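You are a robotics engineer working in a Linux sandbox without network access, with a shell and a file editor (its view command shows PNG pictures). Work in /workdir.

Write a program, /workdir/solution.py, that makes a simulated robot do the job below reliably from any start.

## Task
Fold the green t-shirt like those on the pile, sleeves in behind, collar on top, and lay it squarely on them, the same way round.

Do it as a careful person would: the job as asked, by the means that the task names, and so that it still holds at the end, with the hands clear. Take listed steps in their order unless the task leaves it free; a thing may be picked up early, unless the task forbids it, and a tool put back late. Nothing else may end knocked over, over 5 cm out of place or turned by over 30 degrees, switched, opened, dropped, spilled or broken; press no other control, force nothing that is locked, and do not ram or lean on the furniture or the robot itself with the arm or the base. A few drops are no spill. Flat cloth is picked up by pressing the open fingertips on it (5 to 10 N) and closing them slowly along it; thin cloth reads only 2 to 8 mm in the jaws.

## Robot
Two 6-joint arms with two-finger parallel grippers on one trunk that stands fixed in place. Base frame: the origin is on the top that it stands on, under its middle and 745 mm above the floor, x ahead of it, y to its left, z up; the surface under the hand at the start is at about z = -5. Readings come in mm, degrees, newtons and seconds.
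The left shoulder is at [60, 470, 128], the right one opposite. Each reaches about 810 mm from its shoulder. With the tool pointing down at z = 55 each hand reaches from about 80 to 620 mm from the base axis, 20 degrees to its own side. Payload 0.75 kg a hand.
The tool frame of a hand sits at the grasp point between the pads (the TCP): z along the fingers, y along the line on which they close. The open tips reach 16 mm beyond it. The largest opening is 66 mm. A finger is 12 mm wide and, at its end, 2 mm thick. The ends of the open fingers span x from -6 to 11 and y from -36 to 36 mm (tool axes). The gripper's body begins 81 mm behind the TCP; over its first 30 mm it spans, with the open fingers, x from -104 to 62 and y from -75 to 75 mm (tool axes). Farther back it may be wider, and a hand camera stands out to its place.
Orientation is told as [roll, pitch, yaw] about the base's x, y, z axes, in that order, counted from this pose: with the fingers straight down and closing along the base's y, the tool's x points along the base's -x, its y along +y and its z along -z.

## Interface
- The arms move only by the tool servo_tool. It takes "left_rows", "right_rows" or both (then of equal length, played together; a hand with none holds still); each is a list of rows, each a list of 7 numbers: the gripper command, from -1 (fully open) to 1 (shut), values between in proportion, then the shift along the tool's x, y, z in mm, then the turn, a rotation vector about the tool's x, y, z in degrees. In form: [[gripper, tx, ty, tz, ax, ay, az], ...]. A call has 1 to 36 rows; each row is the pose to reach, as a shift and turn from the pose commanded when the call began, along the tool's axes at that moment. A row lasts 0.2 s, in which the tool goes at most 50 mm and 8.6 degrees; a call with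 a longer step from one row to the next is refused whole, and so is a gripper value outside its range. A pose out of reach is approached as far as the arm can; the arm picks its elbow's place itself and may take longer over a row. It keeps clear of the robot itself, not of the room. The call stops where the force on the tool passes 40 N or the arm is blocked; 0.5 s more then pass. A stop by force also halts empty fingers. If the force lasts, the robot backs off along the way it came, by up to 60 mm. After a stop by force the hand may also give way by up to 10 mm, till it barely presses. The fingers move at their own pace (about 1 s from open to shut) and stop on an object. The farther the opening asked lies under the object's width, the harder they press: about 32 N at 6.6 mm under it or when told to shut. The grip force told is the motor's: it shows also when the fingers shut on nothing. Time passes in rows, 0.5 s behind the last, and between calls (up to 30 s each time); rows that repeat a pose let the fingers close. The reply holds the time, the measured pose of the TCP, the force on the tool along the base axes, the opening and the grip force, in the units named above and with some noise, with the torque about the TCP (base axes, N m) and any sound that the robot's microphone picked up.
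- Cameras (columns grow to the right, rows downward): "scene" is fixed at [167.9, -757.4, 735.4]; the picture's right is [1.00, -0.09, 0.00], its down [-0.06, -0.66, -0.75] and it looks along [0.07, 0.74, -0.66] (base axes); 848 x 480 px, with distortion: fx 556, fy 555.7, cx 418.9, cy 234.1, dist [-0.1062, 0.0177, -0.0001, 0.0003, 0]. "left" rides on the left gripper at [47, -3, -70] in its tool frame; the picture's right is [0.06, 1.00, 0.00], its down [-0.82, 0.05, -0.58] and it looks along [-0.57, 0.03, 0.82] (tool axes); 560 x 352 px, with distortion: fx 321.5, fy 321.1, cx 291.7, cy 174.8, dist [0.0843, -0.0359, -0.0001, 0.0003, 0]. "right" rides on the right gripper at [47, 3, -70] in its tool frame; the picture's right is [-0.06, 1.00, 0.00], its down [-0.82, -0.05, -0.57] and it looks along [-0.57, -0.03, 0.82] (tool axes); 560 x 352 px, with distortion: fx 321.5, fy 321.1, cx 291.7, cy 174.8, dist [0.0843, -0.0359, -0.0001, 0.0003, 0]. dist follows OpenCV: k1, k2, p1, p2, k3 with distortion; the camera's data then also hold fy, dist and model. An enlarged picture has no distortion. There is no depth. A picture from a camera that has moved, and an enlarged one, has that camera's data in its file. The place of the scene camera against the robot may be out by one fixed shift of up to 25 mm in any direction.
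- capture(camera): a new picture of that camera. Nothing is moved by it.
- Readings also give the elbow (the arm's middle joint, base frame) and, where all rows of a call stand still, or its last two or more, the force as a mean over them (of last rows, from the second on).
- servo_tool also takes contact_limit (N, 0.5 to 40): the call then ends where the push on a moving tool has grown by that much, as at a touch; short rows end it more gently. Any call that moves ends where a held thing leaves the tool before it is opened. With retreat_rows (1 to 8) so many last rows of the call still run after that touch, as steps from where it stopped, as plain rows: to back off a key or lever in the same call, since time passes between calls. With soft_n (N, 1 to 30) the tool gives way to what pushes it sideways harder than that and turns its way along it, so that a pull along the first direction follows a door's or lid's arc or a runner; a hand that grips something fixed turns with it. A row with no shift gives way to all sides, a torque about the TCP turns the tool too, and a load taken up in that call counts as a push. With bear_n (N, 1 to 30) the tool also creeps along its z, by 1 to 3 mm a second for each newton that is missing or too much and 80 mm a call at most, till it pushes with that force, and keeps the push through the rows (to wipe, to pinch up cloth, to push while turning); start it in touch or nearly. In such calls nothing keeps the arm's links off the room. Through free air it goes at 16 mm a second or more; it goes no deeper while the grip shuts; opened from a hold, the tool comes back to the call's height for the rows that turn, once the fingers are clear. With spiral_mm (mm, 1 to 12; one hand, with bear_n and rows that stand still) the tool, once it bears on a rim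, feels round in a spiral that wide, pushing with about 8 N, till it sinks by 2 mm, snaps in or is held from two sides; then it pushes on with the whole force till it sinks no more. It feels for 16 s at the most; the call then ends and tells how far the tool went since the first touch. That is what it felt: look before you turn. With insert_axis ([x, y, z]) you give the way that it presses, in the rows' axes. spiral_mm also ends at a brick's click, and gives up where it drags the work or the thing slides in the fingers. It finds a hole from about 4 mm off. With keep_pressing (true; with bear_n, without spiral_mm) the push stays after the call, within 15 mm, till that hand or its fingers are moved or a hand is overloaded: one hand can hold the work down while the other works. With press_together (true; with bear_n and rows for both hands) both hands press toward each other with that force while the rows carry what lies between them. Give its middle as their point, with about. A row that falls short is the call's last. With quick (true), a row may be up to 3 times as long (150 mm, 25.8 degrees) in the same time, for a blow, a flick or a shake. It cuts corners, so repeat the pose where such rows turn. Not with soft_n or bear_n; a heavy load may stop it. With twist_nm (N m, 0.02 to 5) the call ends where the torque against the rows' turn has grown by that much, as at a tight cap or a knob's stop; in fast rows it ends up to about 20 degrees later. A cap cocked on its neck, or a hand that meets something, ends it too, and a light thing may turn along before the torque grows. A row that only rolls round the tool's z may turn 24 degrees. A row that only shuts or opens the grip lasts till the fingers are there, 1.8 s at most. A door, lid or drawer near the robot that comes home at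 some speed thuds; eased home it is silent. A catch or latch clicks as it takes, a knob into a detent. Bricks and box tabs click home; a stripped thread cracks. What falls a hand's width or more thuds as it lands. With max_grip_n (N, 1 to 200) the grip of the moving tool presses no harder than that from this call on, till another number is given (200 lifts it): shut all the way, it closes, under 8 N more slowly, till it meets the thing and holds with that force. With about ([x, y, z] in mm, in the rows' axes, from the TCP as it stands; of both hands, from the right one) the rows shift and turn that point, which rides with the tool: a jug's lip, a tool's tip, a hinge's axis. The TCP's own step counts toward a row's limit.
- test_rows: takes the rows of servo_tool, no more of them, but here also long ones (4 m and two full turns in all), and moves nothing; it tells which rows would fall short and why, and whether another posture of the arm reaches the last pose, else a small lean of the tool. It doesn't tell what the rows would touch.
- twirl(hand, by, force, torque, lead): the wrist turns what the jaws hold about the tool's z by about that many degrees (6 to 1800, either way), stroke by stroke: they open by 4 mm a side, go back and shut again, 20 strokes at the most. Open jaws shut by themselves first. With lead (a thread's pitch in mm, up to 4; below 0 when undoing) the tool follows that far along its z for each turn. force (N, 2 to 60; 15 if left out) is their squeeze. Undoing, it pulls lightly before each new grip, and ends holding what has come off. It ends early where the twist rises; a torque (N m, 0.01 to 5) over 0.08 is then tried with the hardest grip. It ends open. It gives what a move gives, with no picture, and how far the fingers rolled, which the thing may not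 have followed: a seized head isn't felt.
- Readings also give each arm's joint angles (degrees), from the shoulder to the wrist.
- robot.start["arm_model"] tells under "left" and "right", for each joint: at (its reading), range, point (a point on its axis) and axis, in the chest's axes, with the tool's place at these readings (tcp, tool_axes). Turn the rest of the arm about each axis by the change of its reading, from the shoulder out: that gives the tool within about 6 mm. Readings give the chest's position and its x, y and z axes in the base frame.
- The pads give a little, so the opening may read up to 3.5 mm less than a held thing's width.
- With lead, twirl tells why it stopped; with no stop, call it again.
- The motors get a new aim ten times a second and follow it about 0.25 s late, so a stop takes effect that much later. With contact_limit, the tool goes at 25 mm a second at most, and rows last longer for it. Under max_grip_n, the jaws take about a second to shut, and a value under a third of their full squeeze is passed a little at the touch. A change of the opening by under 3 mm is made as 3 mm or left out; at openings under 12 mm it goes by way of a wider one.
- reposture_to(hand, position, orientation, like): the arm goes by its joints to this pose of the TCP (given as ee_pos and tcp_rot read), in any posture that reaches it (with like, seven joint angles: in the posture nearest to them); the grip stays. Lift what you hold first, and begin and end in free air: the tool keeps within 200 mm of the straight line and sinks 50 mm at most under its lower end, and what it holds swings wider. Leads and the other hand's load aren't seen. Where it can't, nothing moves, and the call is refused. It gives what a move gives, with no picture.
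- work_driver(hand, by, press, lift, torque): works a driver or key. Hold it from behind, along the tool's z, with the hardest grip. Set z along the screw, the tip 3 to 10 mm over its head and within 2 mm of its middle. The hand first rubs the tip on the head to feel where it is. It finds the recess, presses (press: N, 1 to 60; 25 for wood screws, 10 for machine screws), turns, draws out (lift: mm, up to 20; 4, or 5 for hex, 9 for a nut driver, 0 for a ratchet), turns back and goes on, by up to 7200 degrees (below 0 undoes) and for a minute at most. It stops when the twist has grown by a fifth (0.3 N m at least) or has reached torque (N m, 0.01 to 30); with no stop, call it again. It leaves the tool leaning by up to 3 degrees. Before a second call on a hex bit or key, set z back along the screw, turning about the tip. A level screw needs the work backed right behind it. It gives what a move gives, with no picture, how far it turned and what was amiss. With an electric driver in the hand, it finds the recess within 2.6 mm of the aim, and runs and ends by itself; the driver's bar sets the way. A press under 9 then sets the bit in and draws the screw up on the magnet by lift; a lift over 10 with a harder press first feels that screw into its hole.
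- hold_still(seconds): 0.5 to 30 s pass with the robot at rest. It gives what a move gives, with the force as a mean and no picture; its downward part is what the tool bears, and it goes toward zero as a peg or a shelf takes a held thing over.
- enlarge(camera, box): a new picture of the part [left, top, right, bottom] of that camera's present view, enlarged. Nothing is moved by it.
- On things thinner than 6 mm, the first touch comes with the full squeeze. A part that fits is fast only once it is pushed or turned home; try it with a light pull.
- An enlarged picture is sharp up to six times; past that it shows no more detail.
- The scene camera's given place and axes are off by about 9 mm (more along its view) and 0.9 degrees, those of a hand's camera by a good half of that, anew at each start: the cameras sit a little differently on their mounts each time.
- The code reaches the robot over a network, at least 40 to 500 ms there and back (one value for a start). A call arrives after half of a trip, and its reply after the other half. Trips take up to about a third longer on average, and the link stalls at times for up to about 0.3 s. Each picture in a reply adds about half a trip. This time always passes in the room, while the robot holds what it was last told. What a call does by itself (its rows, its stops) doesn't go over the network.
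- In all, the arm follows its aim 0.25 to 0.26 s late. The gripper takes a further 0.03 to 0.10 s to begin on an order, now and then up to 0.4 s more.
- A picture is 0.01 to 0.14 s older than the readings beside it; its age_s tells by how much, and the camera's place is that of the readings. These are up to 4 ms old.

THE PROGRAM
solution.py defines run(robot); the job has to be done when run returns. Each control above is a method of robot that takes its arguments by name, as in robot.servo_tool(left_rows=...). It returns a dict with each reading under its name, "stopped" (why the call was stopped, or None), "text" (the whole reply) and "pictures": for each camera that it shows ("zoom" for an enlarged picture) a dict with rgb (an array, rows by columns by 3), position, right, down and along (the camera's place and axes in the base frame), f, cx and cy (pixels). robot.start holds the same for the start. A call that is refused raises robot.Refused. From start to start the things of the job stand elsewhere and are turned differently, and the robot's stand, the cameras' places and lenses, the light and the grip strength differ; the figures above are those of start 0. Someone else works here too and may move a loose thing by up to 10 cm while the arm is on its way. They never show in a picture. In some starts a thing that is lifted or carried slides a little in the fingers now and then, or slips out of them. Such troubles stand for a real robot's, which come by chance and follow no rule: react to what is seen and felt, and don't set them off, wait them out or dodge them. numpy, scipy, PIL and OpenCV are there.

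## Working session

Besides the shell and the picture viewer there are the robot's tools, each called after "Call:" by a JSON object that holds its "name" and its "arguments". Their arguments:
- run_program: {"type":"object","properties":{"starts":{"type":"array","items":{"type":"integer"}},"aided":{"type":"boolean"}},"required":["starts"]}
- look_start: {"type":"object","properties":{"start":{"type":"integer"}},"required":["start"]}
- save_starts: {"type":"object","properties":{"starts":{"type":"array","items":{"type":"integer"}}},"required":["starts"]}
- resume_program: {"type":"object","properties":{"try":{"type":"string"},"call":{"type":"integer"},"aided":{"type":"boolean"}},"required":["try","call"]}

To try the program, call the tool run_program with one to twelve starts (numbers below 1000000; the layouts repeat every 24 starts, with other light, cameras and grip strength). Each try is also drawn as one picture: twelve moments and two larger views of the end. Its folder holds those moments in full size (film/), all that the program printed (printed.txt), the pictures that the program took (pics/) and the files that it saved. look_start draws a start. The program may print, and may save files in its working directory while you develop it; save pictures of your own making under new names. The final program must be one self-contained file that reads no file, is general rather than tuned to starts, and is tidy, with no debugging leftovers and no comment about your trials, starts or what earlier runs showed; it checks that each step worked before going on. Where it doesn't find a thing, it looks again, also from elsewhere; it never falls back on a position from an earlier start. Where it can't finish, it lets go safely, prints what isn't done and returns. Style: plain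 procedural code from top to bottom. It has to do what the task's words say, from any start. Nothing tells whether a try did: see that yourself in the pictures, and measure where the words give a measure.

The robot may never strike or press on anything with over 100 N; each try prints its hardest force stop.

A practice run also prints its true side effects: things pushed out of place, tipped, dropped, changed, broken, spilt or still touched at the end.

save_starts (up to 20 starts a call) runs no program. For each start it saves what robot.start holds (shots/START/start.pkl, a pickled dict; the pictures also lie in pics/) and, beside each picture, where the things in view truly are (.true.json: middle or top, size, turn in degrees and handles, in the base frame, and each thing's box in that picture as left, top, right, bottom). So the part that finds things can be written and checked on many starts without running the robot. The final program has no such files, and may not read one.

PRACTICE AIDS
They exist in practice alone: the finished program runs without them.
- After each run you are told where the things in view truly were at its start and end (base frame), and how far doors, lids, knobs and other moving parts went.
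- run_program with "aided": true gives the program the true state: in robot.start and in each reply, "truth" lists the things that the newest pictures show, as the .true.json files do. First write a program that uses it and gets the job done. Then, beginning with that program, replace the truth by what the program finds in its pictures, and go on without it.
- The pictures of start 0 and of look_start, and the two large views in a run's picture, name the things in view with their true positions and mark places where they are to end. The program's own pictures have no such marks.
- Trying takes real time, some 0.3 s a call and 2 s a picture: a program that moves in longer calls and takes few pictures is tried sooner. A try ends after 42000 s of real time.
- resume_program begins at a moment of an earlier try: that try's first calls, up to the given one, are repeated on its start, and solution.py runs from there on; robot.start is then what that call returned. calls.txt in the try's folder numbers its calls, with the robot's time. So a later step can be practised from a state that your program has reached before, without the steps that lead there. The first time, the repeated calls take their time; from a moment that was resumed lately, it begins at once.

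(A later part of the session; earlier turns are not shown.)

```bash
cd /workdir && cat src/h_spread.py src/i_fold.py dev/e9.py
```

```text
# ---------------------------------------------------------------- spreading the shirt out

def ease(hand, points):
    """Zero where a hand reaches the table at ease, and ever less the more it has to stretch or draw in."""
    distance = norm(points - SHOULDER[hand][:2])
    return -np.maximum(0, np.maximum(distance - 590, 2 * (260 - distance))) ** 2 / 300


def ease_for_both(left, right):
    return ease("left", left) + ease("right", right) - 0.2 * np.maximum(0, 40 + right[..., 1] - left[..., 1])


def either_way(first, second):
    return [(first, second), (second, first)]


def sites(shape, reach):
    """Scores, places and angles at which a shape fits on the table and is in reach, the best first."""
    footprint = np.vstack([rim_of(shape, 60), rim_of((shape + shape.mean(axis=0)) / 2, 90)])
    room = np.minimum(depth_in(world["top"] & ~pile_cells(5)), 50)
    lattice = GRID[::10, ::10][world["top"][::10, ::10]]
    found = []
    for angle in range(0, 360, 10):
        fit = at(room, lattice[:, None] + placed(footprint, 0, angle))
        score = fit.mean(axis=1) + 0.6 * fit.min(axis=1) + reach(lambda point: lattice + placed(point, 0, angle))
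        found.append(np.c_[score, lattice, np.full(len(lattice), angle)])
    found = np.vstack(found)
    for _ in range(50):
        score, *origin, angle = found[found[:, 0].argmax()]
        if score > -40:
            yield score, np.array(origin), angle
        found = found[(norm(found[:, 1:3] - origin) > 35) | (np.abs(wrap(found[:, 3] - angle)) > 15)]


def edge_grasp(shirt, point, inset=15, line=None):
    """A pinch just inside a point of the shirt's outline, along a line or else inward."""
    cloth = GRID[shirt["mask"]]
    inward = unit(cloth[norm(cloth - point) < 45].mean(axis=0) - point)
    return grasp_at(point + inset * inward, bearing(inward) if line is None else line, 90)


def corner_near(shirt, place, outward, within=45):
    """The point of the outline, near a place, that reaches farthest in a direction."""
    outline = shirt["outline"]
    distances = norm(outline - place)
    return outline[np.argmax(outline @ unit(outward) - 0.3 * distances - 5 * np.maximum(distances - within, 0))]


def hang_by_one(shirt, corner):
    """A plan to lift the shirt by one place till it hangs free, and to trail it out on the table."""
    length = 500
    grasp = edge_grasp(shirt, corner)
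    shape = np.array([(0, 20), (-420, 105), (-length, 90), (-length, -90), (-420, -105), (0, -20)])
    for hand in sorted(HANDS, key=lambda hand: norm(corner - SHOULDER[hand][:2])):
        if not pinch_poses(hand, grasp):
            continue
        for _, end, angle in sites(shape, lambda put: ease(hand, put((0, 0))) + ease(hand, put((-length, 0)))
                                   + ease(OTHER[hand], put((30 - length, 0)))):
            begin = placed((-length - 10, 0), end, angle)
            turn = wrap(angle - bearing(corner - grasp["place"]))
            stops = [(*grasp["place"], 60, 0), (*(0.6 * grasp["place"] + 0.4 * begin), 330, 0.4 * turn),
                     (*begin, length + 30, turn), (*(begin + end) / 2, length / 2 + 20, turn), (*end, 12, turn)]
            plan = plan_carry({hand: grasp}, {hand: stops}, (35, 80, 80, 50, 50), 3)
            if plan:
                return dict(plan, trail=angle, middle=(begin + end) / 2)
    return None


def trailing(depth, drag=30):
    """The way (ahead, height, backward lean) of hands that lay out hanging cloth of some depth behind them."""
    return [(-depth - drag, depth + 25, 0), (-(depth + drag) / 2, depth / 2 + 15, 0), (0, 12, 0)]


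def stops_on(way, end, angle, turn=0):
    return [(*(end + ahead * heading(angle)), height, turn, *(-lean * heading(angle))) for ahead, height, lean in way]


def lay_at(grasps, ends, turn, angle, way, pace):
    """A plan for the hands to lift cloth, turn it and follow a way, which leads along a bearing to their ends."""
    places = np.array([grasp["place"] for grasp in grasps.values()])
    begins, top, middle = ends + way[0][0] * heading(angle), way[0][1] + 7, places.mean(axis=0)
    swung = [placed(places - middle, middle + share * (begins.mean(axis=0) - middle), share * turn) for share in (0.2, 0.6)]
    stops = {hand: [(*places[i], 60, 0), (*swung[0][i], 0.8 * top, 0.2 * turn), (*swung[1][i], top + 10, 0.6 * turn),
                    (*begins[i], top, turn)] + stops_on(way, ends[i], angle, turn) for i, hand in enumerate(grasps)}
    return plan_carry(grasps, stops, [35, 1.5 * pace, 1.5 * pace, 1.2 * pace, 8] + [pace] * (len(way) - 1), 4)


def hang_by_two(grasps, width, shape, way, later, sides=(1, -1), pace=50, twist=60):
    """A plan to lift the shirt by two places, stretch it between them and lay it out on the table along a way.

    The shape that it takes lies behind the grasps (x below zero), which end at y = +-width / 2. Later lists choices
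    of places, given likewise, for the hands' next pinch; one should come to lie in reach. A side of -1 mirrors it all.
    """
    rear = min(stop[0] for stop in way)
    options = []
    for hands, side in itertools.product((HANDS, HANDS[::-1]), sides):
        ends = np.array([(0, side * width / 2), (0, -side * width / 2)])

        def reach(put):
            now = sum(ease(hand, put(end)) + ease(hand, put(end + (rear, 0))) for hand, end in zip(hands, ends))
            return now + 2 * np.max([ease_for_both(*map(put, np.multiply(pair, (1, side)))) for pair in later], axis=0)

        if all(pinch_poses(hand, grasp) for hand, grasp in zip(hands, grasps)):
            across = bearing(grasps[0]["place"] - grasps[1]["place"]) - 90 * side
            options += [(score, origin, angle, wrap(angle - across), hands, ends)
                        for score, origin, angle in sites(shape * [1, side], reach) if abs(wrap(angle - across)) < 135]
    for score, origin, angle, turn, hands, ends in sorted(options, key=lambda option: DICE.uniform(0, 4) - option[0])[:50]:
        plan = lay_at(dict(zip(hands, grasps)), placed(ends, origin, angle), turn, angle, way, pace)
        if plan and plan["twist"] < twist:
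            return dict(plan, middle=origin + shape[:, 0].mean() * heading(angle), score=score)
    return None


def stretch_out(shirt, trail):
    """A plan for a shirt that has been trailed out along a bearing: take it by both ends, or else by the far one."""
    outline = shirt["outline"]
    held = outline[np.argmax(outline @ heading(trail))]
    far = outline[np.argmax(norm(outline - held))]
    log("LENGTH", norm(far - held))  #DBG
    grasps = [edge_grasp(shirt, end) for end in (held, far)]
    width = norm(grasps[0]["place"] - grasps[1]["place"])
    shape = np.array([(0, width / 2), (-290, width / 4), (-290, -width / 4), (0, -width / 2)])
    return (width > 410 and hang_by_two(grasps, width, shape, trailing(280), either_way((-200, 100), (-200, -100)))
            or hang_by_one(shirt, far))


def lay_flat(grasps, pair, side):
    """A plan to lay the shirt flat by grasps at two points of its pattern, named clockwise. Side -1 turns it over."""
    def local(points):
        return seen_from(points, pair.mean(axis=0), bearing(pair[0] - pair[1]) - 90)

    shape = local(BODY if pair[0, 0] == pair[1, 0] else PATTERN)
    later = [choice for y in (-SIDE_FOLD, SIDE_FOLD) for choice in either_way(*local([(10, y), (395, y)]))]
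    return hang_by_two(grasps, norm(pair[0] - pair[1]) - (10 if pair[0, 0] > SEAM[0] else 28), shape,
                       trailing(-shape[:, 0].min() - 15), later, [side])


def lay_by(shirt, places, pair, side):
    """A plan to lay the shirt flat by two places on its outline, which are two given points of its pattern."""
    line, inset = bearing(places[0] - places[1]), 12 if pair[0, 0] > SEAM[0] else 16
    return lay_flat([edge_grasp(shirt, place, inset, line) for place in places], pair, side)


def open_places(shirt, lie, pair):
    """Where two points of the pattern are on the shirt's outline, if both lie open there."""
    layers, places = layers_of(lie), on_table(pair, lie)
    for point, place in zip(pair, places):
        if sum(inside(layer, place)[0] > -12 for layer in layers) > 1 and abs(point @ heading(lie[3]) - lie[4]) > 50:
            return None
    if pair[0, 0] > SEAM[0]:
        found = np.array([corner_near(shirt, place, (0, 0)) for place in places])
        neck_shows = at(shirt["outside"], on_table(np.array([NECK, NECK * MIRROR]), lie)).max() < 14
        return found if neck_shows and norm(found - places).max() < 22 else None
    found = np.array([corner_near(shirt, place, place - shirt["middle"]) for place in places])
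    return found if norm(found - places).max() < 55 and abs(norm(found[0] - found[1]) - norm(places[0] - places[1])) < 55 else None


def lays_from(shirt, lie, face_up):
    """Plans to lay a shirt whose lie is known flat, face up if that can be done."""
    shoulder = (NECK + SEAM) / 2
    pairs = [((shoulder, shoulder * MIRROR), 60), ((HEM * MIRROR, HEM), 50), ((HEM, SLEEVE_TIP), 0),
             ((SLEEVE_TIP * MIRROR, HEM * MIRROR), 0), ((NECK, NECK * MIRROR), -20)]
    choices = [(open_places(shirt, lie, np.array(pair)), np.array(pair), merit) for pair, merit in pairs]
    for side in (1, -1) if face_up else (-1, 1):
        plans = [(lay_by(shirt, places, pair, side), merit) for places, pair, merit in choices if places is not None]
        log("OPTIONS up", face_up, "over", side < 0, {m: p and round(p["score"]) for p, m in plans})  #DBG
        for plan, _ in sorted((item for item in plans if item[0]), key=lambda item: DICE.uniform(0, 25) - item[0]["score"] - item[1]):
            DBG["name"] = {60: "shoulders", -20: "collar", 50: "hems", 0: "side"}[_]  #DBG
            yield plan


def ways_to_flatten(shirt):
    """Plans to lay the shirt flat by places that its outline, its print or its hem tell."""
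    lie = recognise(shirt)
    if lie is not None:
        yield from lays_from(shirt, lie, lies_face_up(shirt, lie))
    if shirt["eggs"]:
        yield from lays_from(shirt, np.r_[placed(-EGGS, *shirt["eggs"]), shirt["eggs"][1]], True)
    hem = find_hem(shirt)
    if hem is not None:
        face_down = shirt["area"] > 100000 and len(shirt["print"]) < 60
        for side in (-1, 1) if face_down else (1, -1):
            DBG["name"] = f"hemfind{side}"  #DBG
            yield lay_by(shirt, hem[::-1], np.array([HEM * MIRROR, HEM]), side)


def ways_to_shake_out(shirt):
    """Plans to hang the shirt from one of the places that stick out most."""
    for corner in sorted(corners_of(shirt), key=lambda corner: DICE.uniform(0, 12) - norm(corner - shirt["middle"])):
        yield hang_by_one(shirt, corner)


# ---------------------------------------------------------------- folding

def extent(shirt, origin, angle, y=0.0, band=8.0):
    """From where to where the shirt reaches along a line that runs at y beside an axis."""
    local = seen_from(GRID[shirt["mask"]], origin, angle)
    along = local[np.abs(local[:, 1] - y) <= band, 0]
    return np.array([along.min(), along.max()]) if len(along) else np.zeros(2)


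def sides_at(shirt, origin, angle, x):
    """From where to where the shirt reaches across an axis."""
    return extent(shirt, origin, angle + 90, -x)


def box(rear, front, half_width):
    return np.array([(front, half_width), (rear, half_width), (rear, -half_width), (front, -half_width)])


def fold_sides(shirt):
    """A plan to fold both sides behind a shirt that lies flat and face up.

    The hands lift it by the line of one fold, so that this side falls behind. They lay down the other sleeve and
    side, then go back over them with the front.
    """
    origin, angle = shirt["eggs"]
    hem = sides_at(shirt, origin, angle, -200)
    angle -= np.degrees(hem.mean() / 200) * (0.8 if np.ptp(hem) > 295 else 0.3)
    way = [(-22, 318, 0), (-114, 220, 0), (-166, 166, 0), (-90, 100, 0.4 * TILT), (-30, 42, TILT), (0, 16, TILT)]
    plans = []
    for side in (1, -1):
        bottom, top = extent(shirt, origin, angle, side * SIDE_FOLD, 4)
        log("CHORD", side, bottom, top, hem)  #DBG
        if bottom < -240 and 132 < top < 175 and (side * hem).max() > 125:
            grasps = [grasp_at(placed((x, side * SIDE_FOLD), origin, angle), angle + 90) for x in (bottom + 16, top - 16)]
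            plans.append(hang_by_two(grasps, top - bottom - 30, box(-165, 20, 220), way,
                                     [((-15, -65), (-135, -65))[::side]], [side], 35, 35))
    return max(filter(None, plans), key=lambda plan: plan["score"], default=None)


def measure(shirt):
    """The middle line of a shirt whose sides are folded in, with its ends and its width. None if it is not neat."""
    if not shirt["eggs"] or shirt["area"] > 95000:
        return None
    origin, angle = shirt["eggs"]
    bottom, top = extent(shirt, origin, angle, 0, 70)
    places = np.linspace(max(bottom + 25, -190), 115, 12)
    edges = np.array([sides_at(shirt, origin, angle, x) for x in places])
    slope, offset = np.polyfit(places, edges.mean(axis=1), 1)
    widths = np.ptp(edges, axis=1)
    log("MEASURE", round(bottom), round(top), "offset", np.array([offset, offset + 150 * slope]), widths.round())  #DBG
    if top < 150 or max(abs(offset), abs(offset + 150 * slope)) > 22 or np.abs(widths - (170 if bottom < -150 else 190)).max() > (30 if bottom < -150 else 45):
        return None
    return {"origin": placed((0, offset), origin, angle), "angle": angle + np.degrees(slope), "bottom": bottom, "top": top,
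            "width": np.median(widths)}


def fold_in_half(shirt, strip):
    """A plan to lift the strip by the line of its last fold till the hem hangs free, and to lay it back over the hem."""
    origin, angle, x = strip["origin"], strip["angle"], strip["top"] - TOP_LENGTH
    ys = sides_at(shirt, origin, angle, x) + (24, -24)
    grasps = [grasp_at(placed((x, y), origin, angle), angle, 15, 44, 2, placed((0, -30 * np.sign(y)), 0, angle)) for y in ys]
    top = x - strip["bottom"] - 14 + EXTRA
    way = [(0, 40, 0), (-SWING, top, 0), (30 - SWING, top - 5, 0), (0.65 * top - SWING, 0.6 * top, 0), (top - SWING, 26, 0), (165, 20, 0)]
    plans = [plan_carry(dict(zip(hands, grasps)), {hand: stops_on(way, grasp["place"], angle + 180) for hand, grasp in zip(hands, grasps)},
                        (30, PACE, 20, PACE, PACE, 40)) for hands in (HANDS, HANDS[::-1])]
    plan = min(filter(None, plans), key=lambda plan: plan["twist"], default=None)
    return plan and dict(plan, middle=placed((x + 100 - way[-1][0], 0), origin, angle))


def onto_pile(shirt, packet, hands, across):
    """A plan to lift the folded shirt by its open end, through all its layers, and to lay it on the pile."""
    origin, angle, x = packet["origin"], packet["angle"], packet["bottom"] + HEM_LENGTH - 28
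    ys = sides_at(shirt, origin, angle, x)[::-1] + (-28, 28) if len(hands) == 2 else np.zeros(1)
    grasps = {hand: grasp_at(placed((x, y), origin, angle), angle + (45 * np.sign(-y) or 90) * across, 30, 50, 3, placed((-21 * across * (y != 0), -28 * np.sign(y)), 0, angle)) for hand, y in zip(hands, ys)}
    ends = placed([(x - (packet["bottom"] + packet["top"] - 6) / 2, y) for y in ys], *world["pile"])
    depth = x - packet["bottom"] - 10
    way = np.add([(-depth - 5, depth + 20, 0), (-0.4 * depth, 0.6 * depth + 10, 0), (6, 30, -15), (0, 18, -15)], (0, PILE_HEIGHT, 0))
    least = wrap(world["pile"][1] - angle)
    plans = (lay_at(grasps, ends, turn, world["pile"][1], way, 30) for turn in (least, least - 360 * np.sign(least))[:3 - len(hands)])
    plan = next(filter(None, plans), None)
    return plan and plan["twist"] < 60 and dict(plan, middle=world["pile"][0], on_pile=True)


ORDER=[6,19,16,9,5,13,0,21,2,4,1,7]
V=ORDER.index(START) if START in ORDER else 0
T0=time.time()
def variant(c):
    global TILT,SWING,EXTRA,PACE,TOP_LENGTH,HEM_LENGTH,ACROSS
    k=V+5*c
    TILT=(0,30)[k%2]; SWING=(60,150)[k//2%2]; EXTRA=(0,15)[k//4%2]; PACE=(35,55)[k%3==0]; TOP_LENGTH=(222,238)[(k+k//4)%2]; HEM_LENGTH=414-TOP_LENGTH; ACROSS=k//3%2
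    log("VARIANT",dict(TILT=TILT,SWING=SWING,EXTRA=EXTRA,PACE=PACE,TOP=TOP_LENGTH,ACROSS=ACROSS))
def survey(robot):
    wake_up(robot)
    pictures=look_around()
    seen=[back_project(p,e,EGG_HEIGHT)[1] for p in pictures for e in [find_eggs(p)] if e is not None]
    set_pile(calibrate(np.median(seen,axis=0)))
    log("pile",world["pile"],world["table"],truth("folded green t-shirt"))
    return see_shirt(GRID[map_table(pictures)].mean(axis=0))
def look_pile():
    P=sum((look_at(world["pile"][0],placed(d,0,world["pile"][1]),450) for d in ((-50,0),(90,80),(-90,80),(-90,-80),(90,-80))),[])
    save_state("shirt",shirt=dict(pictures=P,middle=world["pile"][0]))
    c=from_above(P,62)[1]; inner=pile_cells(-20)
    return print_pose(inner&(c[...,0]>1.45*np.median(c[inner,0])),c)
def next_moves(shirt,last,c):
    folded=measure(shirt)
    if folded and folded["bottom"]<-235:
        DBG["name"]="half"; yield fold_in_half(shirt,folded)
    elif folded and -100<folded["bottom"]<-35:
        if (V+c)%2: DBG["name"]="pile2"; yield onto_pile(shirt,folded,HANDS,1)
        DBG["name"]=f"pile1{'la'[ACROSS]}"; yield onto_pile(shirt,folded,HANDS[1:],ACROSS)
        DBG["name"]=f"pile1{'al'[ACROSS]}"; yield onto_pile(shirt,folded,HANDS[1:],1-ACROSS)
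        DBG["name"]="pile2"; yield onto_pile(shirt,folded,HANDS,1)
        log("NO TRANSFER")
    if shirt["eggs"] and shirt["area"]>113000:
        DBG["name"]="sides"; yield fold_sides(shirt)
    if "trail" in last:
        DBG["name"]="stretch"; yield stretch_out(shirt,last["trail"])
    yield from ways_to_flatten(shirt)
    DBG["name"]="heap"; yield from ways_to_shake_out(shirt)
@guarded
def run(robot):
    shirt=survey(robot); last={}; failed=0; c=0; variant(0)
    while time.time()-T0<125*60:
        t=time.time(); plan=next(itertools.islice(filter(None,next_moves(shirt,last,c)),failed//2,None))
        if time.time()-T0>108*60 and DBG["name"][:4] not in ("side","half","pile"): return
        log("STEP",DBG["name"]+(str(len(plan["grasps"])) if DBG["name"]=="stretch" else ""),True); log("twist",plan["twist"],"score",plan.get("score"),"planning",time.time()-t)
        done=carry_out(plan); log("RESULT",done)
        if done and "on_pile" in plan:
            eggs=look_pile() or (placed((-50,0),*world["pile"]),world["pile"][1])
            if time.time()-T0>103*60: return
            c+=1; variant(c)
            if c>3: return
            plan=lay_flat([grasp_at(placed((138,y),*eggs),eggs[1]+90,90,40,5) for y in (62,-62)],np.array([NECK,NECK*MIRROR]),1); log("STEP off",bool(plan))
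            if not plan: return
            done=carry_out(plan) or carry_out(plan); log("RESULT",done)
        last,failed=(plan,0) if done else (last,failed+1)
        shirt=see_shirt(plan["middle"] if done else shirt["middle"])
```

```bash
cd /workdir && cat src/g_shirt.py
```

```text
# ---------------------------------------------------------------- seeing the shirt

def look_at(place, shift=(0, 0), height=500):
    """A list with a picture from over a place, by whichever hand gets there."""
    for hand in sorted(HANDS, key=lambda hand: norm(place - SHOULDER[hand][:2])):
        tuck(OTHER[hand])
        pictures = look_from(hand, above(place + shift, height), above(place), np.copysign(150, arm[hand]["q"][5]))
        if pictures:
            return pictures
    return []


def outline_of(mask):
    contours = cv2.findContours(mask.astype(np.uint8), cv2.RETR_EXTERNAL, cv2.CHAIN_APPROX_NONE)[0]
    return max(contours, key=len)[:, 0, ::-1] * CELL - EXTENT


def cloth_pixels(picture):
    """One where a picture shows green cloth or its print, zero elsewhere, and a half where it is too dark to tell."""
    green = ndimage.binary_fill_holes(greenness(picture["rgb"]) > 0.15)
    light = cv2.GaussianBlur(picture["rgb"][..., 0], (0, 0), 0.8)
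    return np.maximum(green, 0.49 * (light < 0.25 * np.percentile(light, 90))).astype(np.float32)


def from_above(pictures, height):
    """Cloth and colours on a level, each cell as it shows from most nearly overhead, and how often it shows."""
    total, weights, count = 0, 1e-12, 0
    for picture in pictures:
        if height not in picture:
            layers, shown = on_map(picture, np.dstack([cloth_pixels(picture), picture["rgb"]]), above(GRID, height))
            eye = camera_pose(picture)[0]
            picture[height] = layers, (shown / (1 + (norm(GRID - eye[:2]) / (0.2 * eye[2])) ** 2) ** 4).astype(np.float32)
        layers, weight = picture[height]
        total, weights, count = total + layers * weight[..., None], weights + weight, count + (weight > 0)
    layers = total / weights[..., None]
    return layers[..., 0] > 0.5, layers[..., 1:], count


def print_pose(printed, colours):
    """The middle of the three eggs on the shirt and the way to its collar, or None if they do not all show."""
    depth, eggs = cv2.GaussianBlur(distance_to(~printed), (0, 0), 2), []
    for _ in range(3):
        if depth.max() < 6:
            return None
        distance = norm(GRID - GRID.reshape(-1, 2)[depth.argmax()])
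        egg = printed & (distance < 20)
        red, _, blue = colours[egg].mean(axis=0)
        eggs.append((blue / red, *GRID[egg].mean(axis=0)))
        depth[distance < 28] = 0
    orange, white, blue = np.array(sorted(eggs))[:, 1:]
    if 60 < norm(blue - orange) < 100 and norm(orange + blue - 2 * white) < 22:
        return white, bearing(blue - orange) + 90
    return None


def shirt_in(pictures):
    """The shirt on the table as some pictures show it, or None, and how many of them show each cell."""
    cloth, colours, count = from_above(pictures, 4)
    mask = without_specks(cloth & world["top"] & ~pile_cells(8), 3)
    mask = ndimage.binary_fill_holes(~without_specks(~largest_part(mask), 5))
    if mask.sum() * CELL ** 2 < 12000:
        return None, count
    inner = distance_to(~mask) > 6
    printed = inner & (colours[..., 0] > 1.45 * np.median(colours[inner, 0]))
    return {"mask": mask, "outline": outline_of(mask), "middle": GRID[mask].mean(axis=0), "outside": distance_to(mask),
            "area": mask.sum() * CELL ** 2, "print": GRID[printed], "eggs": print_pose(printed, colours), "light": colours[..., 1]}, count


def see_shirt(near):
    """Look at the shirt from several places, till all of its outline has shown twice."""
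    pictures, target, shirt = [], near, None
    for k in range(9):
        pictures += look_at(target, 70 * heading(137 * k), 520 - 40 * (k % 3))
        if not pictures:
            continue
        shirt, count = shirt_in(pictures)
        missing = world["top"] & ((shirt["outside"] < 12) & (count < 2) if shirt else (norm(GRID) < 650) & (count == 0))
        if shirt and k >= 2 and missing.sum() * CELL ** 2 < 300 * (k - 1):
            break
        target = GRID[largest_part(missing)].mean(axis=0) if missing.any() else shirt["middle"] if shirt else near
    if shirt is None:
        raise Trouble("the shirt is not to be seen on the table")
    save_state("shirt", shirt=dict(shirt, pictures=pictures, outside=None, light=None))  #DBG
    return shirt


# ---------------------------------------------------------------- the shirt's pattern
# In the pattern x runs from the hem to the collar. A fold is (bearing, distance): what lies beyond that line is
# turned over. A lie is [x, y, angle] of the pattern on the table, followed by its folds.

HEM, ARMPIT, CUFF, SLEEVE_TIP, SEAM, NECK, COLLAR = HALF_PATTERN = np.array(
    [[0, 158], [243, 158], [234, 197], [315, 237], [378, 147], [411, 67], [426, 52]], float)
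MIRROR = np.array([1, -1])
PATTERN = np.vstack([HALF_PATTERN, [417, 0], HALF_PATTERN[::-1] * MIRROR])
BODY = PATTERN[np.abs(PATTERN[:, 1]) <= HEM[1]]
EGGS = np.array([263.0, 0.0])
PRINT = EGGS + ([[x, y] for x in (-15, 0, 15) for y in (-41, 0, 41)] + [[50, y] for y in (-55, -20, 20, 55)])
BEND = 14.0  # the length of cloth that a fold takes up
SIDE_FOLD = 74.0  # from the middle line to the pinches for a side's fold, which comes to lie a little farther out
TOP_LENGTH = 230.0  # from the points of the collar to the last fold


def turned_over(points, fold):
    out = heading(fold[0])
    beyond = np.maximum(points @ out - fold[1], 0)[..., None]
    return points - (2 * beyond - np.minimum(beyond, BEND)) * out


def on_table(points, lie):
    """Where points of the pattern have got to."""
    for fold in lie[3:].reshape(-1, 2):
        points = turned_over(points, fold)
    return placed(points, lie[:2], lie[2])


def cut(polygon, beyond):
    """The part of a polygon in which a linear measure, given at its corners, is above zero."""
    corners = []
    for i in range(len(polygon)):
        if (beyond[i - 1] > 0) != (beyond[i] > 0):
            corners.append(polygon[i] + (polygon[i - 1] - polygon[i]) * beyond[i] / (beyond[i] - beyond[i - 1]))
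        if beyond[i] > 0:
            corners.append(polygon[i])
    return np.reshape(corners, (-1, 2))


def layers_of(lie, pattern=PATTERN):
    """The flat pieces between the folds, as polygons on the table."""
    layers = [pattern]
    for fold in lie[3:].reshape(-1, 2):
        pieces = [cut(layer, side * (layer @ heading(fold[0]) - fold[1] - bend))
                  for side, bend in ((-1, 0), (1, BEND)) for layer in layers]
        layers = [turned_over(piece, fold) for piece in pieces if len(piece)]
    return [placed(layer, lie[:2], lie[2]).astype(np.float32) for layer in layers]


def inside(polygon, points):
    return np.array([cv2.pointPolygonTest(polygon, point, True) for point in np.reshape(points, (-1, 2)).tolist()])


def rim_of(polygon, step):
    return np.vstack([np.linspace(a, b, int(norm(b - a) / step) + 1, endpoint=False)
                      for a, b in zip(polygon, np.roll(polygon, -1, axis=0))])


def refined(shirt, lie, sleeves=1.0):
    """The lie near a given one that fits the shirt's outline best, and by how much it misses on average.

    Cloth that is missing from the sleeves counts with the weight given.
    """
    outline, rim = shirt["outline"][::len(shirt["outline"]) // 90], rim_of(PATTERN, 35)
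    weights = np.where(np.abs(rim[:, 1]) > HEM[1], sleeves, 1.0)

    def misfit(x):
        whole, body = (np.max([inside(layer, outline) for layer in layers_of(x, part)], axis=0) for part in (PATTERN, BODY))
        beyond = ndimage.map_coordinates(shirt["outside"], (on_table(rim, x).T + EXTENT) / CELL, float, order=1)
        return np.r_[sleeves * whole + (1 - sleeves) * np.clip(0, body, whole), weights * beyond, 0.01 * (x - lie)]

    fit = least_squares(lambda x: misfit(lie + x - 1000), np.full(len(lie), 1000.0), diff_step=2e-4, loss="soft_l1",
                        f_scale=4, max_nfev=25, ftol=1e-3)
    return lie + fit.x - 1000, np.abs(fit.fun[:-len(lie)]).sum() / len(outline)


def profile(points, middle):
    """How far points reach from a middle in 72 directions."""
    return ((points - middle) @ np.array([heading(angle) for angle in range(0, 360, 5)]).T).max(axis=0)


def fit_one_fold(shirt):
    """The lie with one fold that explains the shirt's outline best, and by how much it misses."""
    def middle(points):
        moments = cv2.moments(cv2.convexHull(points.astype(np.float32)))
        return np.array([moments["m10"], moments["m01"]]) / moments["m00"]

    seen, guesses = profile(shirt["outline"], middle(shirt["outline"])), []
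    for angle, depth in itertools.product(range(0, 360, 10), range(0, 260, 25)):
        fold = [angle, (PATTERN @ heading(angle)).max() - depth]
        corners = np.vstack(layers_of(np.r_[0, 0, 0, fold]))
        own = profile(corners, middle(corners))
        errors = [norm(np.roll(own, k) - seen) for k in range(72)]
        turn = 5 * np.argmin(errors)
        guesses.append((min(errors), np.r_[placed(-middle(corners), middle(shirt["outline"]), turn), turn, fold]))
    tried = []
    for _, lie in sorted(guesses, key=lambda guess: guess[0]):
        if len(tried) < 14 and all(np.abs(wrap(lie[2:4] - other[2:4])).max() > 22 for other in tried):
            tried.append(lie)
    return min((refined(shirt, lie) for lie in tried), key=lambda fit: fit[1])


def recognise(shirt):
    """The lie, flat or with one fold, that explains the outline. None if there is none, or if the print tells it."""
    if shirt["area"] > 113000:
        if shirt["eggs"]:
            return None
        lie, miss = min((refined(shirt, np.r_[placed((-215, 0), shirt["middle"], turn), turn], 0.1)
                         for turn in range(0, 360, 45)), key=lambda fit: fit[1])
        log("FIT flat", lie, miss)  #DBG
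        if miss < 14:
            return lie
    if shirt["area"] > 78000:
        lie, miss = fit_one_fold(shirt)
        log("FIT", lie, miss)  #DBG
        if miss < 11:
            return lie
    return None


def corners_of(shirt):
    return cv2.approxPolyDP(cv2.convexHull(shirt["outline"].astype(np.float32)), 6, True)[:, 0].astype(float)


def find_hem(shirt):
    """The ends of the straight edge that looks most like the hem, or None."""
    found = []
    for ends in map(np.array, itertools.permutations(corners_of(shirt), 2)):
        length, edge = norm(ends[1] - ends[0]), np.linspace(*ends, 15)
        x, y = seen_from(shirt["outline"], edge[7], bearing(ends[1] - ends[0])).T
        bend = max(-y.min(), at(shirt["outside"], edge).max())
        if 235 < length < 335 and bend < 24:
            blunt = max(np.abs(x[y < 70]).max() - length / 2 - 10, 0)
            near_print = max(190 - np.median(norm(shirt["print"] - edge[7])), 0) if len(shirt["print"]) > 60 else 0
            found.append((abs(length - 305) / 2 + bend + blunt + near_print, ends))
    doubt, ends = min(found, key=lambda item: item[0], default=(np.inf, None))
    DBG["doubt"] = doubt  #DBG
    return ends if doubt < 50 else None


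def lies_face_up(shirt, lie):
    """Whether the front is uppermost in the part of the shirt that is not turned over."""
    spots = on_table(PRINT, lie)
    shows = np.array([(norm(shirt["print"] - spot) < 20).sum() > 12 for spot in spots])
    layers = layers_of(lie)
    if len(layers) == 1:
        return shows.mean() > 0.3
    light = np.log(shirt["light"] + 5).astype(np.float32)
    creases = cv2.dilate(cv2.morphologyEx(light, cv2.MORPH_BLACKHAT, np.ones((7, 7))), np.ones((11, 11)))
    turned = PRINT @ heading(lie[3]) > lie[4]
    scores = {}
    for top in (0, 1):
        rim = rim_of(layers[top], 8)
        rim = rim[inside(layers[1 - top], rim) > 20]
        open_to_view = (turned == top) | (inside(layers[top], spots) < 0)
        for up in (False, True):
            expected = open_to_view & (turned != up)
            scores[up, top] = (10 * np.median(at(creases, rim)) if len(rim) else 0) - (expected != shows).sum()
    log("face", scores)  #DBG
    return max(scores, key=scores.get)[0]
```

```bash
cd /workdir && cat src/e_survey.py dev/dbg.py; cat dev/sum.sh; head -c 1500 dev/seq.py; echo; cat dev/worlds.py; grep -n "^def " src/d_cam.py
```

```text
# ---------------------------------------------------------------- survey and calibration

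EGG_HEIGHT = 35.5  # of the print on the pile, over the table
EGGS_BELOW_MIDDLE = 60.0
PILE_SIZE = np.array([229.0, 189.0])
PILE_HEIGHT = 38.0


def wake_up(robot):
    link.update(robot=robot, reply=robot.start)
    world["obstacles"].update(walls=(distance_to(np.abs(GRID[..., 0]) > 460), 2000), things=(np.zeros(GRID.shape[:2]), 150))
    for hand in HANDS:
        picture = robot.start["pictures"][hand]
        tcp, axes = tool_pose(hand, read_joints(hand))
        arm[hand]["mount"] = axes.T @ (picture["position"] - tcp), axes.T @ camera_axes(picture)
        arm[hand].update(aim=chain(read_joints(hand))[2:], q=read_joints(hand), lead=np.zeros(6), unsure=True)
    for hand in HANDS:
        tuck(hand)


def look_around():
    """Pictures of the table all round the robot's middle."""
    pictures = []
    for hand in HANDS:
        for swing in (-20, 10, 40, 70, 100, 130, 160):
            out = heading(-SIDE[hand] * swing)
            foot = SHOULDER[hand][:2]
            reach = 330 if 60 < swing < 120 else 470
            pictures += look_from(hand, above(foot + 260 * out, 540), above(foot + reach * out), 160)
        tuck(hand)
    return pictures


def calibrate(near):
    """Find the errors of both arms and their cameras from many views of the print on the pile."""
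    views = []
    for hand in HANDS:
        toward, wanted = bearing(SHOULDER[hand] - near), len(views) + 10
        for k in range(60):
            swing, slant, distance, roll = (k * np.array([0.618, 0.414, 0.732, 0.11])) % 1
            eye = near + (260 + 220 * distance + 4 * k) * (rot_z(toward + 150 * swing - 75) @ rot_y(12 + 33 * slant))[:, 2]
            q = viewing_posture(hand, eye, near, 160 - 320 * roll)
            if q is not None:
                sight = np.c_[np.linspace(tool_pose(hand, q)[0], near, 20), np.full(20, 25)]
                if gap(sight, MAST_BALLS) > 0 and go_to(hand, q, rest=5):
                    picture = take_picture(hand)
                    views += [(picture, eggs) for eggs in [find_eggs(picture)] if eggs is not None]
            if len(views) == wanted:
                break
        tuck(hand)
    if len(views) < 6:
        raise Trouble("the print on the pile does not show well enough")
    return fit_arms(views)


def fit_arms(views):
    size = len(SPREAD)

    def misfit(x):
        fix = dict(zip(HANDS, x[:2 * size].reshape(2, size) * SPREAD))
        errors = [project(picture, x[2 * size:].reshape(3, 3), fix[picture["hand"]]) - eggs for picture, eggs in views]
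        errors = np.ravel(errors) / 0.25
        return np.r_[errors / (1 + (errors / 3) ** 2) ** 0.25, x[:2 * size]]

    eggs = np.median([back_project(picture, eggs, EGG_HEIGHT) for picture, eggs in views], axis=0)
    fit = least_squares(misfit, np.r_[np.zeros(2 * size), eggs.ravel()], max_nfev=60)
    errors = np.abs(fit.fun[:-2 * size]).reshape(len(views), -1).mean(axis=1)
    log("calib", [p["hand"][0] for p, _ in views], errors, fit.x, fit.nfev)  #DBG
    for hand, fix in zip(HANDS, fit.x[:2 * size].reshape(2, size) * SPREAD):
        arm[hand]["q"] = arm[hand]["q"] + (fix - arm[hand]["fix"])[JOINTS]
        arm[hand]["fix"] = fix
    eggs = fit.x[2 * size:].reshape(3, 3)
    world["table"] = eggs[:, 2].mean() - EGG_HEIGHT
    return eggs


def set_pile(eggs):
    """Note where the pile lies, from the eggs of its print. Its angle is the way that the collar points."""
    angle = bearing(eggs[2] - eggs[0]) + 90
    world["pile"] = eggs[:, :2].mean(axis=0) + EGGS_BELOW_MIDDLE * heading(angle), angle
    world["obstacles"]["pile"] = distance_to(pile_cells(0)), PILE_HEIGHT + 10


def over_pile(points, margin=0):
    return np.all(np.abs(seen_from(points, *world["pile"])) < PILE_SIZE / 2 + margin, axis=-1)


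def pile_cells(margin):
    return over_pile(GRID, margin)


def long_edges(cells, brown, plain, slope):
    """The table's free edge, where the floor begins, and the edge opposite: outward direction and distances."""
    change = np.dstack(np.gradient(ndimage.gaussian_filter(brown.astype(float) - plain, 1.5)))
    border = ndimage.binary_dilation(brown, iterations=3) & ndimage.binary_dilation(plain, iterations=3)
    lines = []
    for out in map(heading, np.arange(0, 360, 0.5)):
        votes = np.bincount(np.maximum(cells[border] @ out / 4, 0).astype(int), change[border] @ out)[1:]
        lines += [(votes.max(), 4.0 * votes.argmax() + 4, out)] if len(votes) else []
    _, front, out = max(lines, key=lambda line: line[0])
    usable = ~ndimage.binary_dilation(brown, iterations=8) & np.isfinite(slope[..., 0])
    lines = []
    for back in map(heading, bearing(-out) + np.arange(-2, 2.1, 0.5)):
        band = (cells[usable] @ back / 4).astype(int)
        bands = np.arange(25, band.max())
        steps = np.array(ndimage.median(-slope[usable] @ back, band, bands))
        steps *= np.minimum(np.bincount(np.maximum(band, 0))[bands] / 100, 1) ** 2
        first = np.argmax(steps > min(0.035, 0.6 * steps.max()))
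        lines.append((steps[first:first + 5].max(), 4.0 * (bands[first] + steps[first:first + 5].argmax()), back))
    return [(front, out), max(lines, key=lambda line: line[0])[1:]]


def map_table(pictures):
    """Note where the table is bare, and where walls and other things stand."""
    cells = GRID[::2, ::2]
    colours, slopes = [], []
    for hand in HANDS:
        own = [picture for picture in pictures if picture["hand"] == hand]
        arm[hand]["fingers"] = find_fingers(own)
        views = [on_map(picture, np.log(cv2.GaussianBlur(picture["rgb"].astype(np.float32), (0, 0), 2) + 5),
                        above(cells)) for picture in own]
        nearby = np.vstack([colour[shown & (norm(cells) < 330)] for colour, shown in views])
        white = np.median(nearby[nearby.sum(axis=1) > np.percentile(nearby.sum(axis=1), 70)], axis=0)
        for colour, shown in views:
            colours.append(np.ma.array(colour - white, mask=np.dstack([~shown] * 3)))
            slope = np.dstack(np.gradient(cv2.GaussianBlur(colour.mean(axis=-1), (0, 0), 1.5)))
            slopes.append(np.ma.array(slope, mask=np.dstack([~ndimage.binary_erosion(shown, iterations=4)] * 2)))
    red, green, blue = np.ma.median(np.ma.stack(colours), axis=0).filled(np.nan).transpose(2, 0, 1)
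    brown, leafy = red - blue > 0.13, green - red > 0.12
    bare = ~brown & ~leafy & (green > -0.95)
    top, walls = np.ones(GRID.shape[:2], bool), np.zeros(GRID.shape[:2], bool)
    edges = long_edges(cells, brown, bare, np.ma.stack(slopes).mean(axis=0).filled(np.nan))
    log("edges", edges, edges[0][0] + edges[1][0]); DBG["e"] = cells, brown, np.ma.stack(slopes).mean(axis=0).filled(np.nan), edges  #DBG
    for distance, out in edges:
        top &= GRID @ out < distance - 4
        if brown[(np.abs(cells @ out - distance - 70) < 50) & np.isfinite(red)].mean() < 0.6:
            walls |= GRID @ out > distance
    bare, cloth, shown = (np.kron(mask, np.ones((2, 2), bool)) for mask in (bare, leafy & (red < -0.7), np.isfinite(red)))
    feet = (norm(GRID) < 58) | ((np.abs(GRID[..., 0]) < 166) & (np.abs(np.abs(GRID[..., 1]) - 470) < 108))
    shirt = ndimage.binary_fill_holes(largest_part(cloth & top & (norm(GRID) < 650) & ~pile_cells(20)))
    known = distance_to(shirt | feet | pile_cells(10)) < 30
    things = without_specks(top & shown & ~bare & ~known, 12)
    world["top"] = top & (shown | known) & ~feet & (distance_to(things) > 4)
    world["obstacles"].update(walls=(distance_to(walls), 2000), things=(distance_to(things), 150))
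    return shirt


import os, pickle, time, copy
np.set_printoptions(precision=1, suppress=True, linewidth=200)
IN_RUN = "_start" in os.getcwd() or "/runs/" in os.getcwd()
START = int("".join(itertools.takewhile(str.isdigit, os.getcwd().split("start")[-1]))) if IN_RUN else -1
DBG = {"n": 0, "t": time.time(), "calls": 0}
def log(*a):
    if IN_RUN:
        with open("log.txt", "a") as f: print(*a, file=f)
    else: print(*a)
def truth(name="green t-shirt"):
    ts = [x for x in DBG.get("truth") or [] if x["name"] == name]
    return max(ts, key=lambda x: x["centre"][2]) if ts else None
def log_reply(tag, hands):
    r = link["reply"]; now = time.time()
    import sys
    tag = sys._getframe(2).f_code.co_name
    extra = [l for l in r["text"].split("\n") if l and not l.startswith(("time_s", "left_", "right_", "chest", "stops so far", "left joints", "right joints"))]
    for h in hands:
        p = tool_pose(h, arm[h]["q"])[0]; m = tool_pose(h, true_joints(h))[0]
        log(f"  #{DBG['calls']} {tag} t={r['time_s']:.1f} {h[0]} {p} err {m-p} F {r[h+'_wrist_force']} w {r[h+'_width']} g {r[h+'_gripper_force']} real {now-DBG['t']:.0f}")
        with open("joints.txt", "a") as f: print(DBG["calls"], tag, h, *np.round(np.r_[arm[h]["q"], true_joints(h)], 2), file=f)
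    if extra: log("   >>", extra)
    DBG["t"] = now
def log_picture(p):
    DBG["n"] += 1; p["id"] = DBG["n"]; p["truth"] = DBG.get("truth")
    pickle.dump(p, open(f"p{DBG['n']:03d}.pkl", "wb"))
def save_state(name, **extra):
    if not IN_RUN: return
    def slim(v):
        if isinstance(v, dict): return v["id"] if "rgb" in v and "id" in v else {k: slim(x) for k, x in v.items()}
        if isinstance(v, list): return [slim(x) for x in v]
        return v
    import gzip
    pickle.dump(dict(arm=arm, world=world, calls=DBG["calls"], time=link["reply"]["time_s"], truth=DBG.get("truth"), **slim(extra)), gzip.open(f"state_{DBG['calls']:03d}_{name}.pkz", "wb", 1))
    log(f"STATE {name} call {DBG['calls']} t={link['reply']['time_s']} pic {DBG['n']} {time.strftime('%H:%M:%S')}", {k: v for k, v in (truth() or {}).items() if k in ("own_corners", "neck", "lies_open", "top_z")})
class Spy:
    def __init__(self, robot): self._r = robot; DBG["truth"] = robot.start.get("truth")
    def __getattr__(self, k):
        v = getattr(self._r, k)
        if k in ("start", "Refused"): return v
        def f(**kw):
            DBG["calls"] += 1
            r = v(**kw)
            if r.get("truth"): DBG["truth"] = r["truth"]
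            return r
        return f


def guarded(f):
    def run(robot):
        try: f(Spy(robot))
        except Exception:
            import traceback; log("CRASH", traceback.format_exc())
    return run


#!/bin/bash
date; for d in runs/$1_start*; do echo "== ${d#*start}: $(grep -E '^(STEP|RESULT|FIT|OPTIONS|[A-Za-z._]*(Error|Trouble|Refused))' $d/log.txt | sed -E 's/^FIT.*\] ([0-9]+\.[0-9]).*/[\1]/; s/STEP //; s/RESULT True//; s/RESULT False/FAIL/; s/OPTIONS up (.).* over (.)[a-z]* \{.*/u\1o\2/; s/ True//' | tr '\n' ' ' | tr -s ' ')"; done
# seq.py RUN s:a-b,... cols w : states with the pinches made on them (arrow = lean), labelled with the step that follows
exec(open('/workdir/dev/ld.py').read())
import re
ims=[];lab=[]
for n in sys.argv[2].split(','):
    d,r=n.split(':'); r=[int(x) for x in r.split('-')]; B=open(f'runs/{sys.argv[1]}_start{d}/log.txt').read().split('\nSTATE')
    for k in range(r[0],r[-1]+1):
        for c in cached(f'{sys.argv[1]}_start{d}_{k:02d}'):
            im=marks(c)
            for l in re.findall(r'^PLAN.*',B[k+1],re.M):
                for h,v in re.findall(r'([lr]) \[(.*?)\]',l):
                    v=np.array(v.split(),float); cv2.line(im,c['px'](v[:2]-20*heading(v[3])),c['px'](v[:2]+20*heading(v[3])),(255,255,255),2)
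            ims.append(im); lab.append(f"{d}:{k} A{c['shirt']['area']//1000} >{' '.join(re.findall(r'^STEP (.+) ',B[k+1],re.M))}")
show(ims,int(sys.argv[3]),int(sys.argv[4]),lab)

exec(open('/workdir/dev/ld.py').read())
def worlds():
    W={}
    for f in sorted(glob.glob('/workdir/runs/*_start*/')):
        d=f.split('/')[-2]
        if glob.glob(f+'state_*.pkz'): W[int(d.split('start')[1].split('_')[0])%24]=d
    return dict(sorted(W.items()))
8:def at(grid, points):
14:def distance_to(mask):
18:def depth_in(mask):
23:def without_specks(mask, radius):
27:def largest_part(mask):
32:def placed(points, origin, angle):
37:def seen_from(points, origin, angle):
42:def above(points, height=0.0):
49:def camera_axes(picture):
53:def camera_pose(picture, fix=None):
64:def project(picture, points, fix=None):
75:def back_project(picture, pixels, height):
84:def sample(image, pixels):
88:def take_picture(hand):
96:def find_fingers(pictures):
109:def in_view(picture):
124:def on_map(picture, image, points):
130:def viewing_posture(hand, eye, target, roll=None):
150:def look_from(hand, eye, target, roll=None):
156:def greenness(rgb):
161:def find_eggs(picture):
```

```bash
cd /workdir && dev/sum.sh 018; grep -h "MEASURE" runs/018_start{16,19,21,7,1}/log.txt | cut -c1-150 | head -40; cat dev/up.py | head -30; cat dev/idx.py
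```

```text
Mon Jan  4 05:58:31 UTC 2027
== 0: heap stretch2 uToF shoulders uToF shoulders [16.4] uToF shoulders sides half pile1l off FAIL 
== 1: heap stretch2 [6.4] uToF shoulders sides half uToF uToT heap stretch2 hemfind1 sides half pile1a off False 
== 13: heap stretch2 [5.8] uFoT shoulders [16.0] uToF uToT hemfind-1 [19.5] [12.5] heap stretch2 [6.0] uFoT shoulders [15.3] uToF uToT hems [18.1] [14.8] hemfind-1 uToF shoulders sides half pile2 off [10.0] uFoT uFoF 
== 16: heap stretch2 hemfind-1 [16.6] hemfind1 [14.7] hemfind1 uToF shoulders sides uToF uToT heap FAIL uToF uToT heap stretch1 stretch2 [4.5] uFoT shoulders [15.0] uToF uToT heap stretch2 [6.4] uToF shoulders sides half uToF uToT 
== 19: heap stretch2 hemfind1 [7.1] uFoT hems [11.7] uToF uToT hems [11.7] uFoT shoulders [15.6] uToF hems sides heap stretch1 stretch2 [8.2] uToF shoulders [9.8] uFoT hems uToF shoulders sides uToF uToT 
== 2: heap stretch2 [5.8] uToF shoulders sides half pile1l off FAIL heap stretch2 [4.9] uToF side [6.9] uFoT shoulders [15.8] uToF uToT 
== 21: heap FAIL heap FAIL heap stretch1 stretch2 heap stretch2 [4.7] uFoT shoulders [15.2] uToF uToT heap stretch2 [4.9] uFoT shoulders [16.2] uToF hems sides uToF uToT heap 
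== 4: heap FAIL heap stretch1 stretch2 heap stretch1 stretch2 heap stretch2 heap stretch2 heap stretch2 heap stretch2 heap stretch2 hemfind1 [16.6] [11.4] hemfind-1 [15.4] uToF 
== 5: heap stretch2 [5.8] uFoT collar [17.2] heap stretch2 [8.8] uToF hems sides half pile1a off FAIL 
== 6: heap stretch2 hemfind1 [16.1] [8.9] uFoT shoulders [13.5] uToF uToT hems [14.3] [9.0] uFoT shoulders [15.6] uToF uToT hems [16.6] [15.4] hemfind-1 uToF shoulders sides half pile1l off [12.4] uToF uToT heap stretch2 heap 
== 7: heap FAIL heap stretch2 [7.8] uFoT side FAIL [7.4] uFoT side FAIL [7.2] uToF uToT uToF uToT heap stretch2 FAIL stretch2 [4.8] uToF shoulders [16.5] uToF shoulders [12.6] heap FAIL [12.9] heap FAIL [12.9] heap stretch1 stretch2 [5.8] uFoT uFoF uToF shoulders sides uToF uToT 
== 9: heap stretch2 [3.9] uFoT uFoF hems uToF shoulders sides half pile2 off FAIL 
MEASURE -259 148 offset [33.  85.9] [230. 239. 238. 226. 213. 199. 240. 243. 216. 170. 143.  99.]
MEASURE -276 161 offset [-11.5 -12.3] [161. 159. 159. 160. 158. 157. 156. 153. 150. 152. 153. 155.]
MEASURE -273 159 offset [ -9.7 -16.5] [160. 161. 161. 160. 160. 158. 159. 153. 151. 151. 154. 153.]
MEASURE -268 140 offset [ 0.3 32.8] [208. 202. 190. 174. 157. 150. 164. 148. 129. 106.  91.  58.]
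MEASURE -261 178 offset [11.6 14.5] [157. 160. 160. 158. 156. 158. 160. 159. 159. 157. 158. 159.]
MEASURE -47 187 offset [21.9 26.3] [163. 167. 173. 177. 179. 185. 189. 195. 201. 205. 209. 211.]
MEASURE -289 148 offset [-4.7 -4.7] [174. 172. 170. 169. 166. 159. 156. 153. 151. 150. 153. 155.]
MEASURE -171 78 offset [ 36.8 138.6] [224. 215. 251. 264. 261. 304. 311. 300. 199. 147.  82.   0.]
MEASURE -255 166 offset [ 0.3 23.1] [169. 163. 162. 164. 165. 167. 167. 168. 168. 170. 139. 152.]
MEASURE -173 159 offset [46.6 -2.3] [134. 157. 178. 196. 215. 238. 306. 343. 422. 428. 389. 302.]
MEASURE -269 160 offset [-2.6 -2.8] [172. 169. 163. 159. 157. 147. 139. 139. 152. 154. 156. 157.]
MEASURE -269 160 offset [8.2 7.8] [166. 164. 163. 161. 162. 160. 160. 159. 160. 158. 156. 149.]
MEASURE -65 155 offset [17. 22.] [164. 168. 174. 177. 180. 184. 187. 192. 194. 190. 189. 187.]
MEASURE -251 133 offset [ -7.2 -54.2] [211. 201. 192. 182. 171. 159. 145. 137. 130. 127.  92.  69.]
MEASURE -270 166 offset [ 4.7 12.1] [165. 156. 156. 155. 155. 154. 154. 151. 150. 149. 152. 151.]
MEASURE -61 165 offset [ 9.  21.3] [157. 163. 169. 175. 177. 184. 187. 189. 197. 204. 209. 210.]
# up.py RUN s:k,... cols w half : states turned upright by the print, with a 189x229 box and 50 mm ticks
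exec(open('/workdir/dev/ld.py').read())
sol.log=lambda *a:None
run,items,cols,w,half=sys.argv[1:6]; w=int(w); half=int(half); ims=[];lab=[]
for n in items.split(','):
    s,k=n.split(':'); d=f'{run}_start{s}'; st=state(d,'shirt',int(k)); P=[pic(d,i) for i in st['shirt']['pictures']]; t=tr(st) if st['truth'] else None
    onp=norm(st['shirt']['middle']-world['pile'][0])<70; sh=st['shirt']
    o,a=world['pile'] if onp else (sh['middle'],sh['eggs'][1] if sh.get('eggs') else bearing(t['neck'][:2]-sh['middle']) if t else 0)
    res=2*half/w; im,px=ortho(P,o,half*1.5,res,50 if onp else 12); c=im.shape[0]/2
    for ch,p in zip('hHsSn',t['own_corners']+[t['neck']] if t else []): cv2.circle(im,px(p),2,(255,0,0),-1); cv2.putText(im,ch,px(p),0,0.4,(255,0,0),1)
    M=cv2.getRotationMatrix2D((c,c),-float(a),1); M[:,2]+=w/2-c; im=cv2.warpAffine(im,M,(w,w))
    b=(PILE_SIZE[::-1]/2/res).astype(int); cv2.rectangle(im,tuple((w//2-b).tolist()),tuple((w//2+b).tolist()),(255,255,0),1)
    ims.append(im); lab.append(f'{n} {t["top_z"]-world["table"] if t else 0:.0f}')
show(ims,int(cols),w,lab)
# idx.py RUN regex offsets : s:k list of states after successful steps whose name matches
import sys,glob,re
out=[]
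for d in sorted(glob.glob(f'/workdir/runs/{sys.argv[1]}_start*')):
    B=open(d+'/log.txt').read().split('\nSTATE'); v=''
    for k,b in enumerate(B[:-1]):
        m=re.findall(r'^STEP (\S+)',b,re.M); v=(re.findall(r'^VARIANT (.*)',b,re.M) or [v])[-1]
        if m and re.match(sys.argv[2],m[-1]) and 'RESULT True' in b:
            out+=[f"{d.split('start')[1]}:{k+int(o)}" for o in sys.argv[3].split(',')]
            if len(sys.argv)>4: print(out[-1],m[-1],v.replace("'",''),file=sys.stderr)
print(','.join(out))
```

View /workdir/start0/pics/000_scene.png

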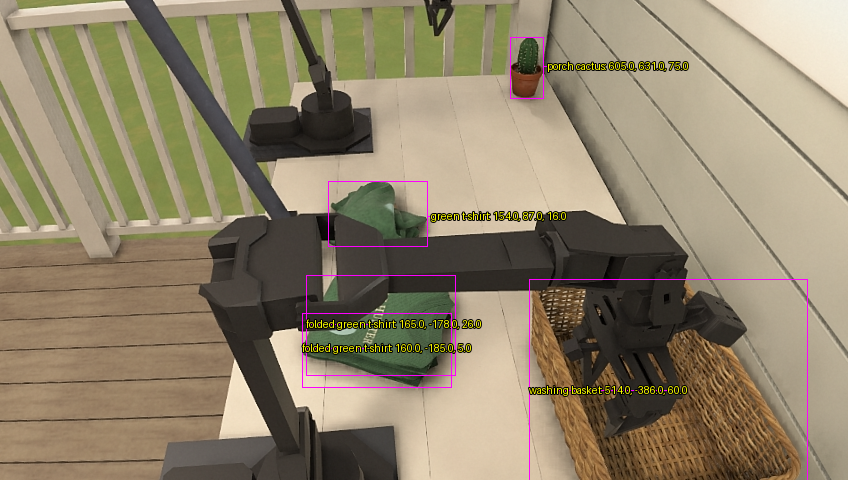

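```bash
cd /workdir && L=$(python3 dev/idx.py 018 'sides' -1,0); echo $L; python3 dev/up.py 018 $(echo $L | tr ',' '\n' | grep -E '^(16|19|21|7|1):' | tr '\n' ',' | sed 's/,$//') 6 260 290
```

```text
0:5,0:6,1:3,1:4,1:8,1:9,13:10,13:11,16:6,16:7,16:15,16:16,19:7,19:8,19:14,19:15,2:3,2:4,21:12,21:13,5:6,5:7,6:9,6:10,7:16,7:17,9:4,9:5
```

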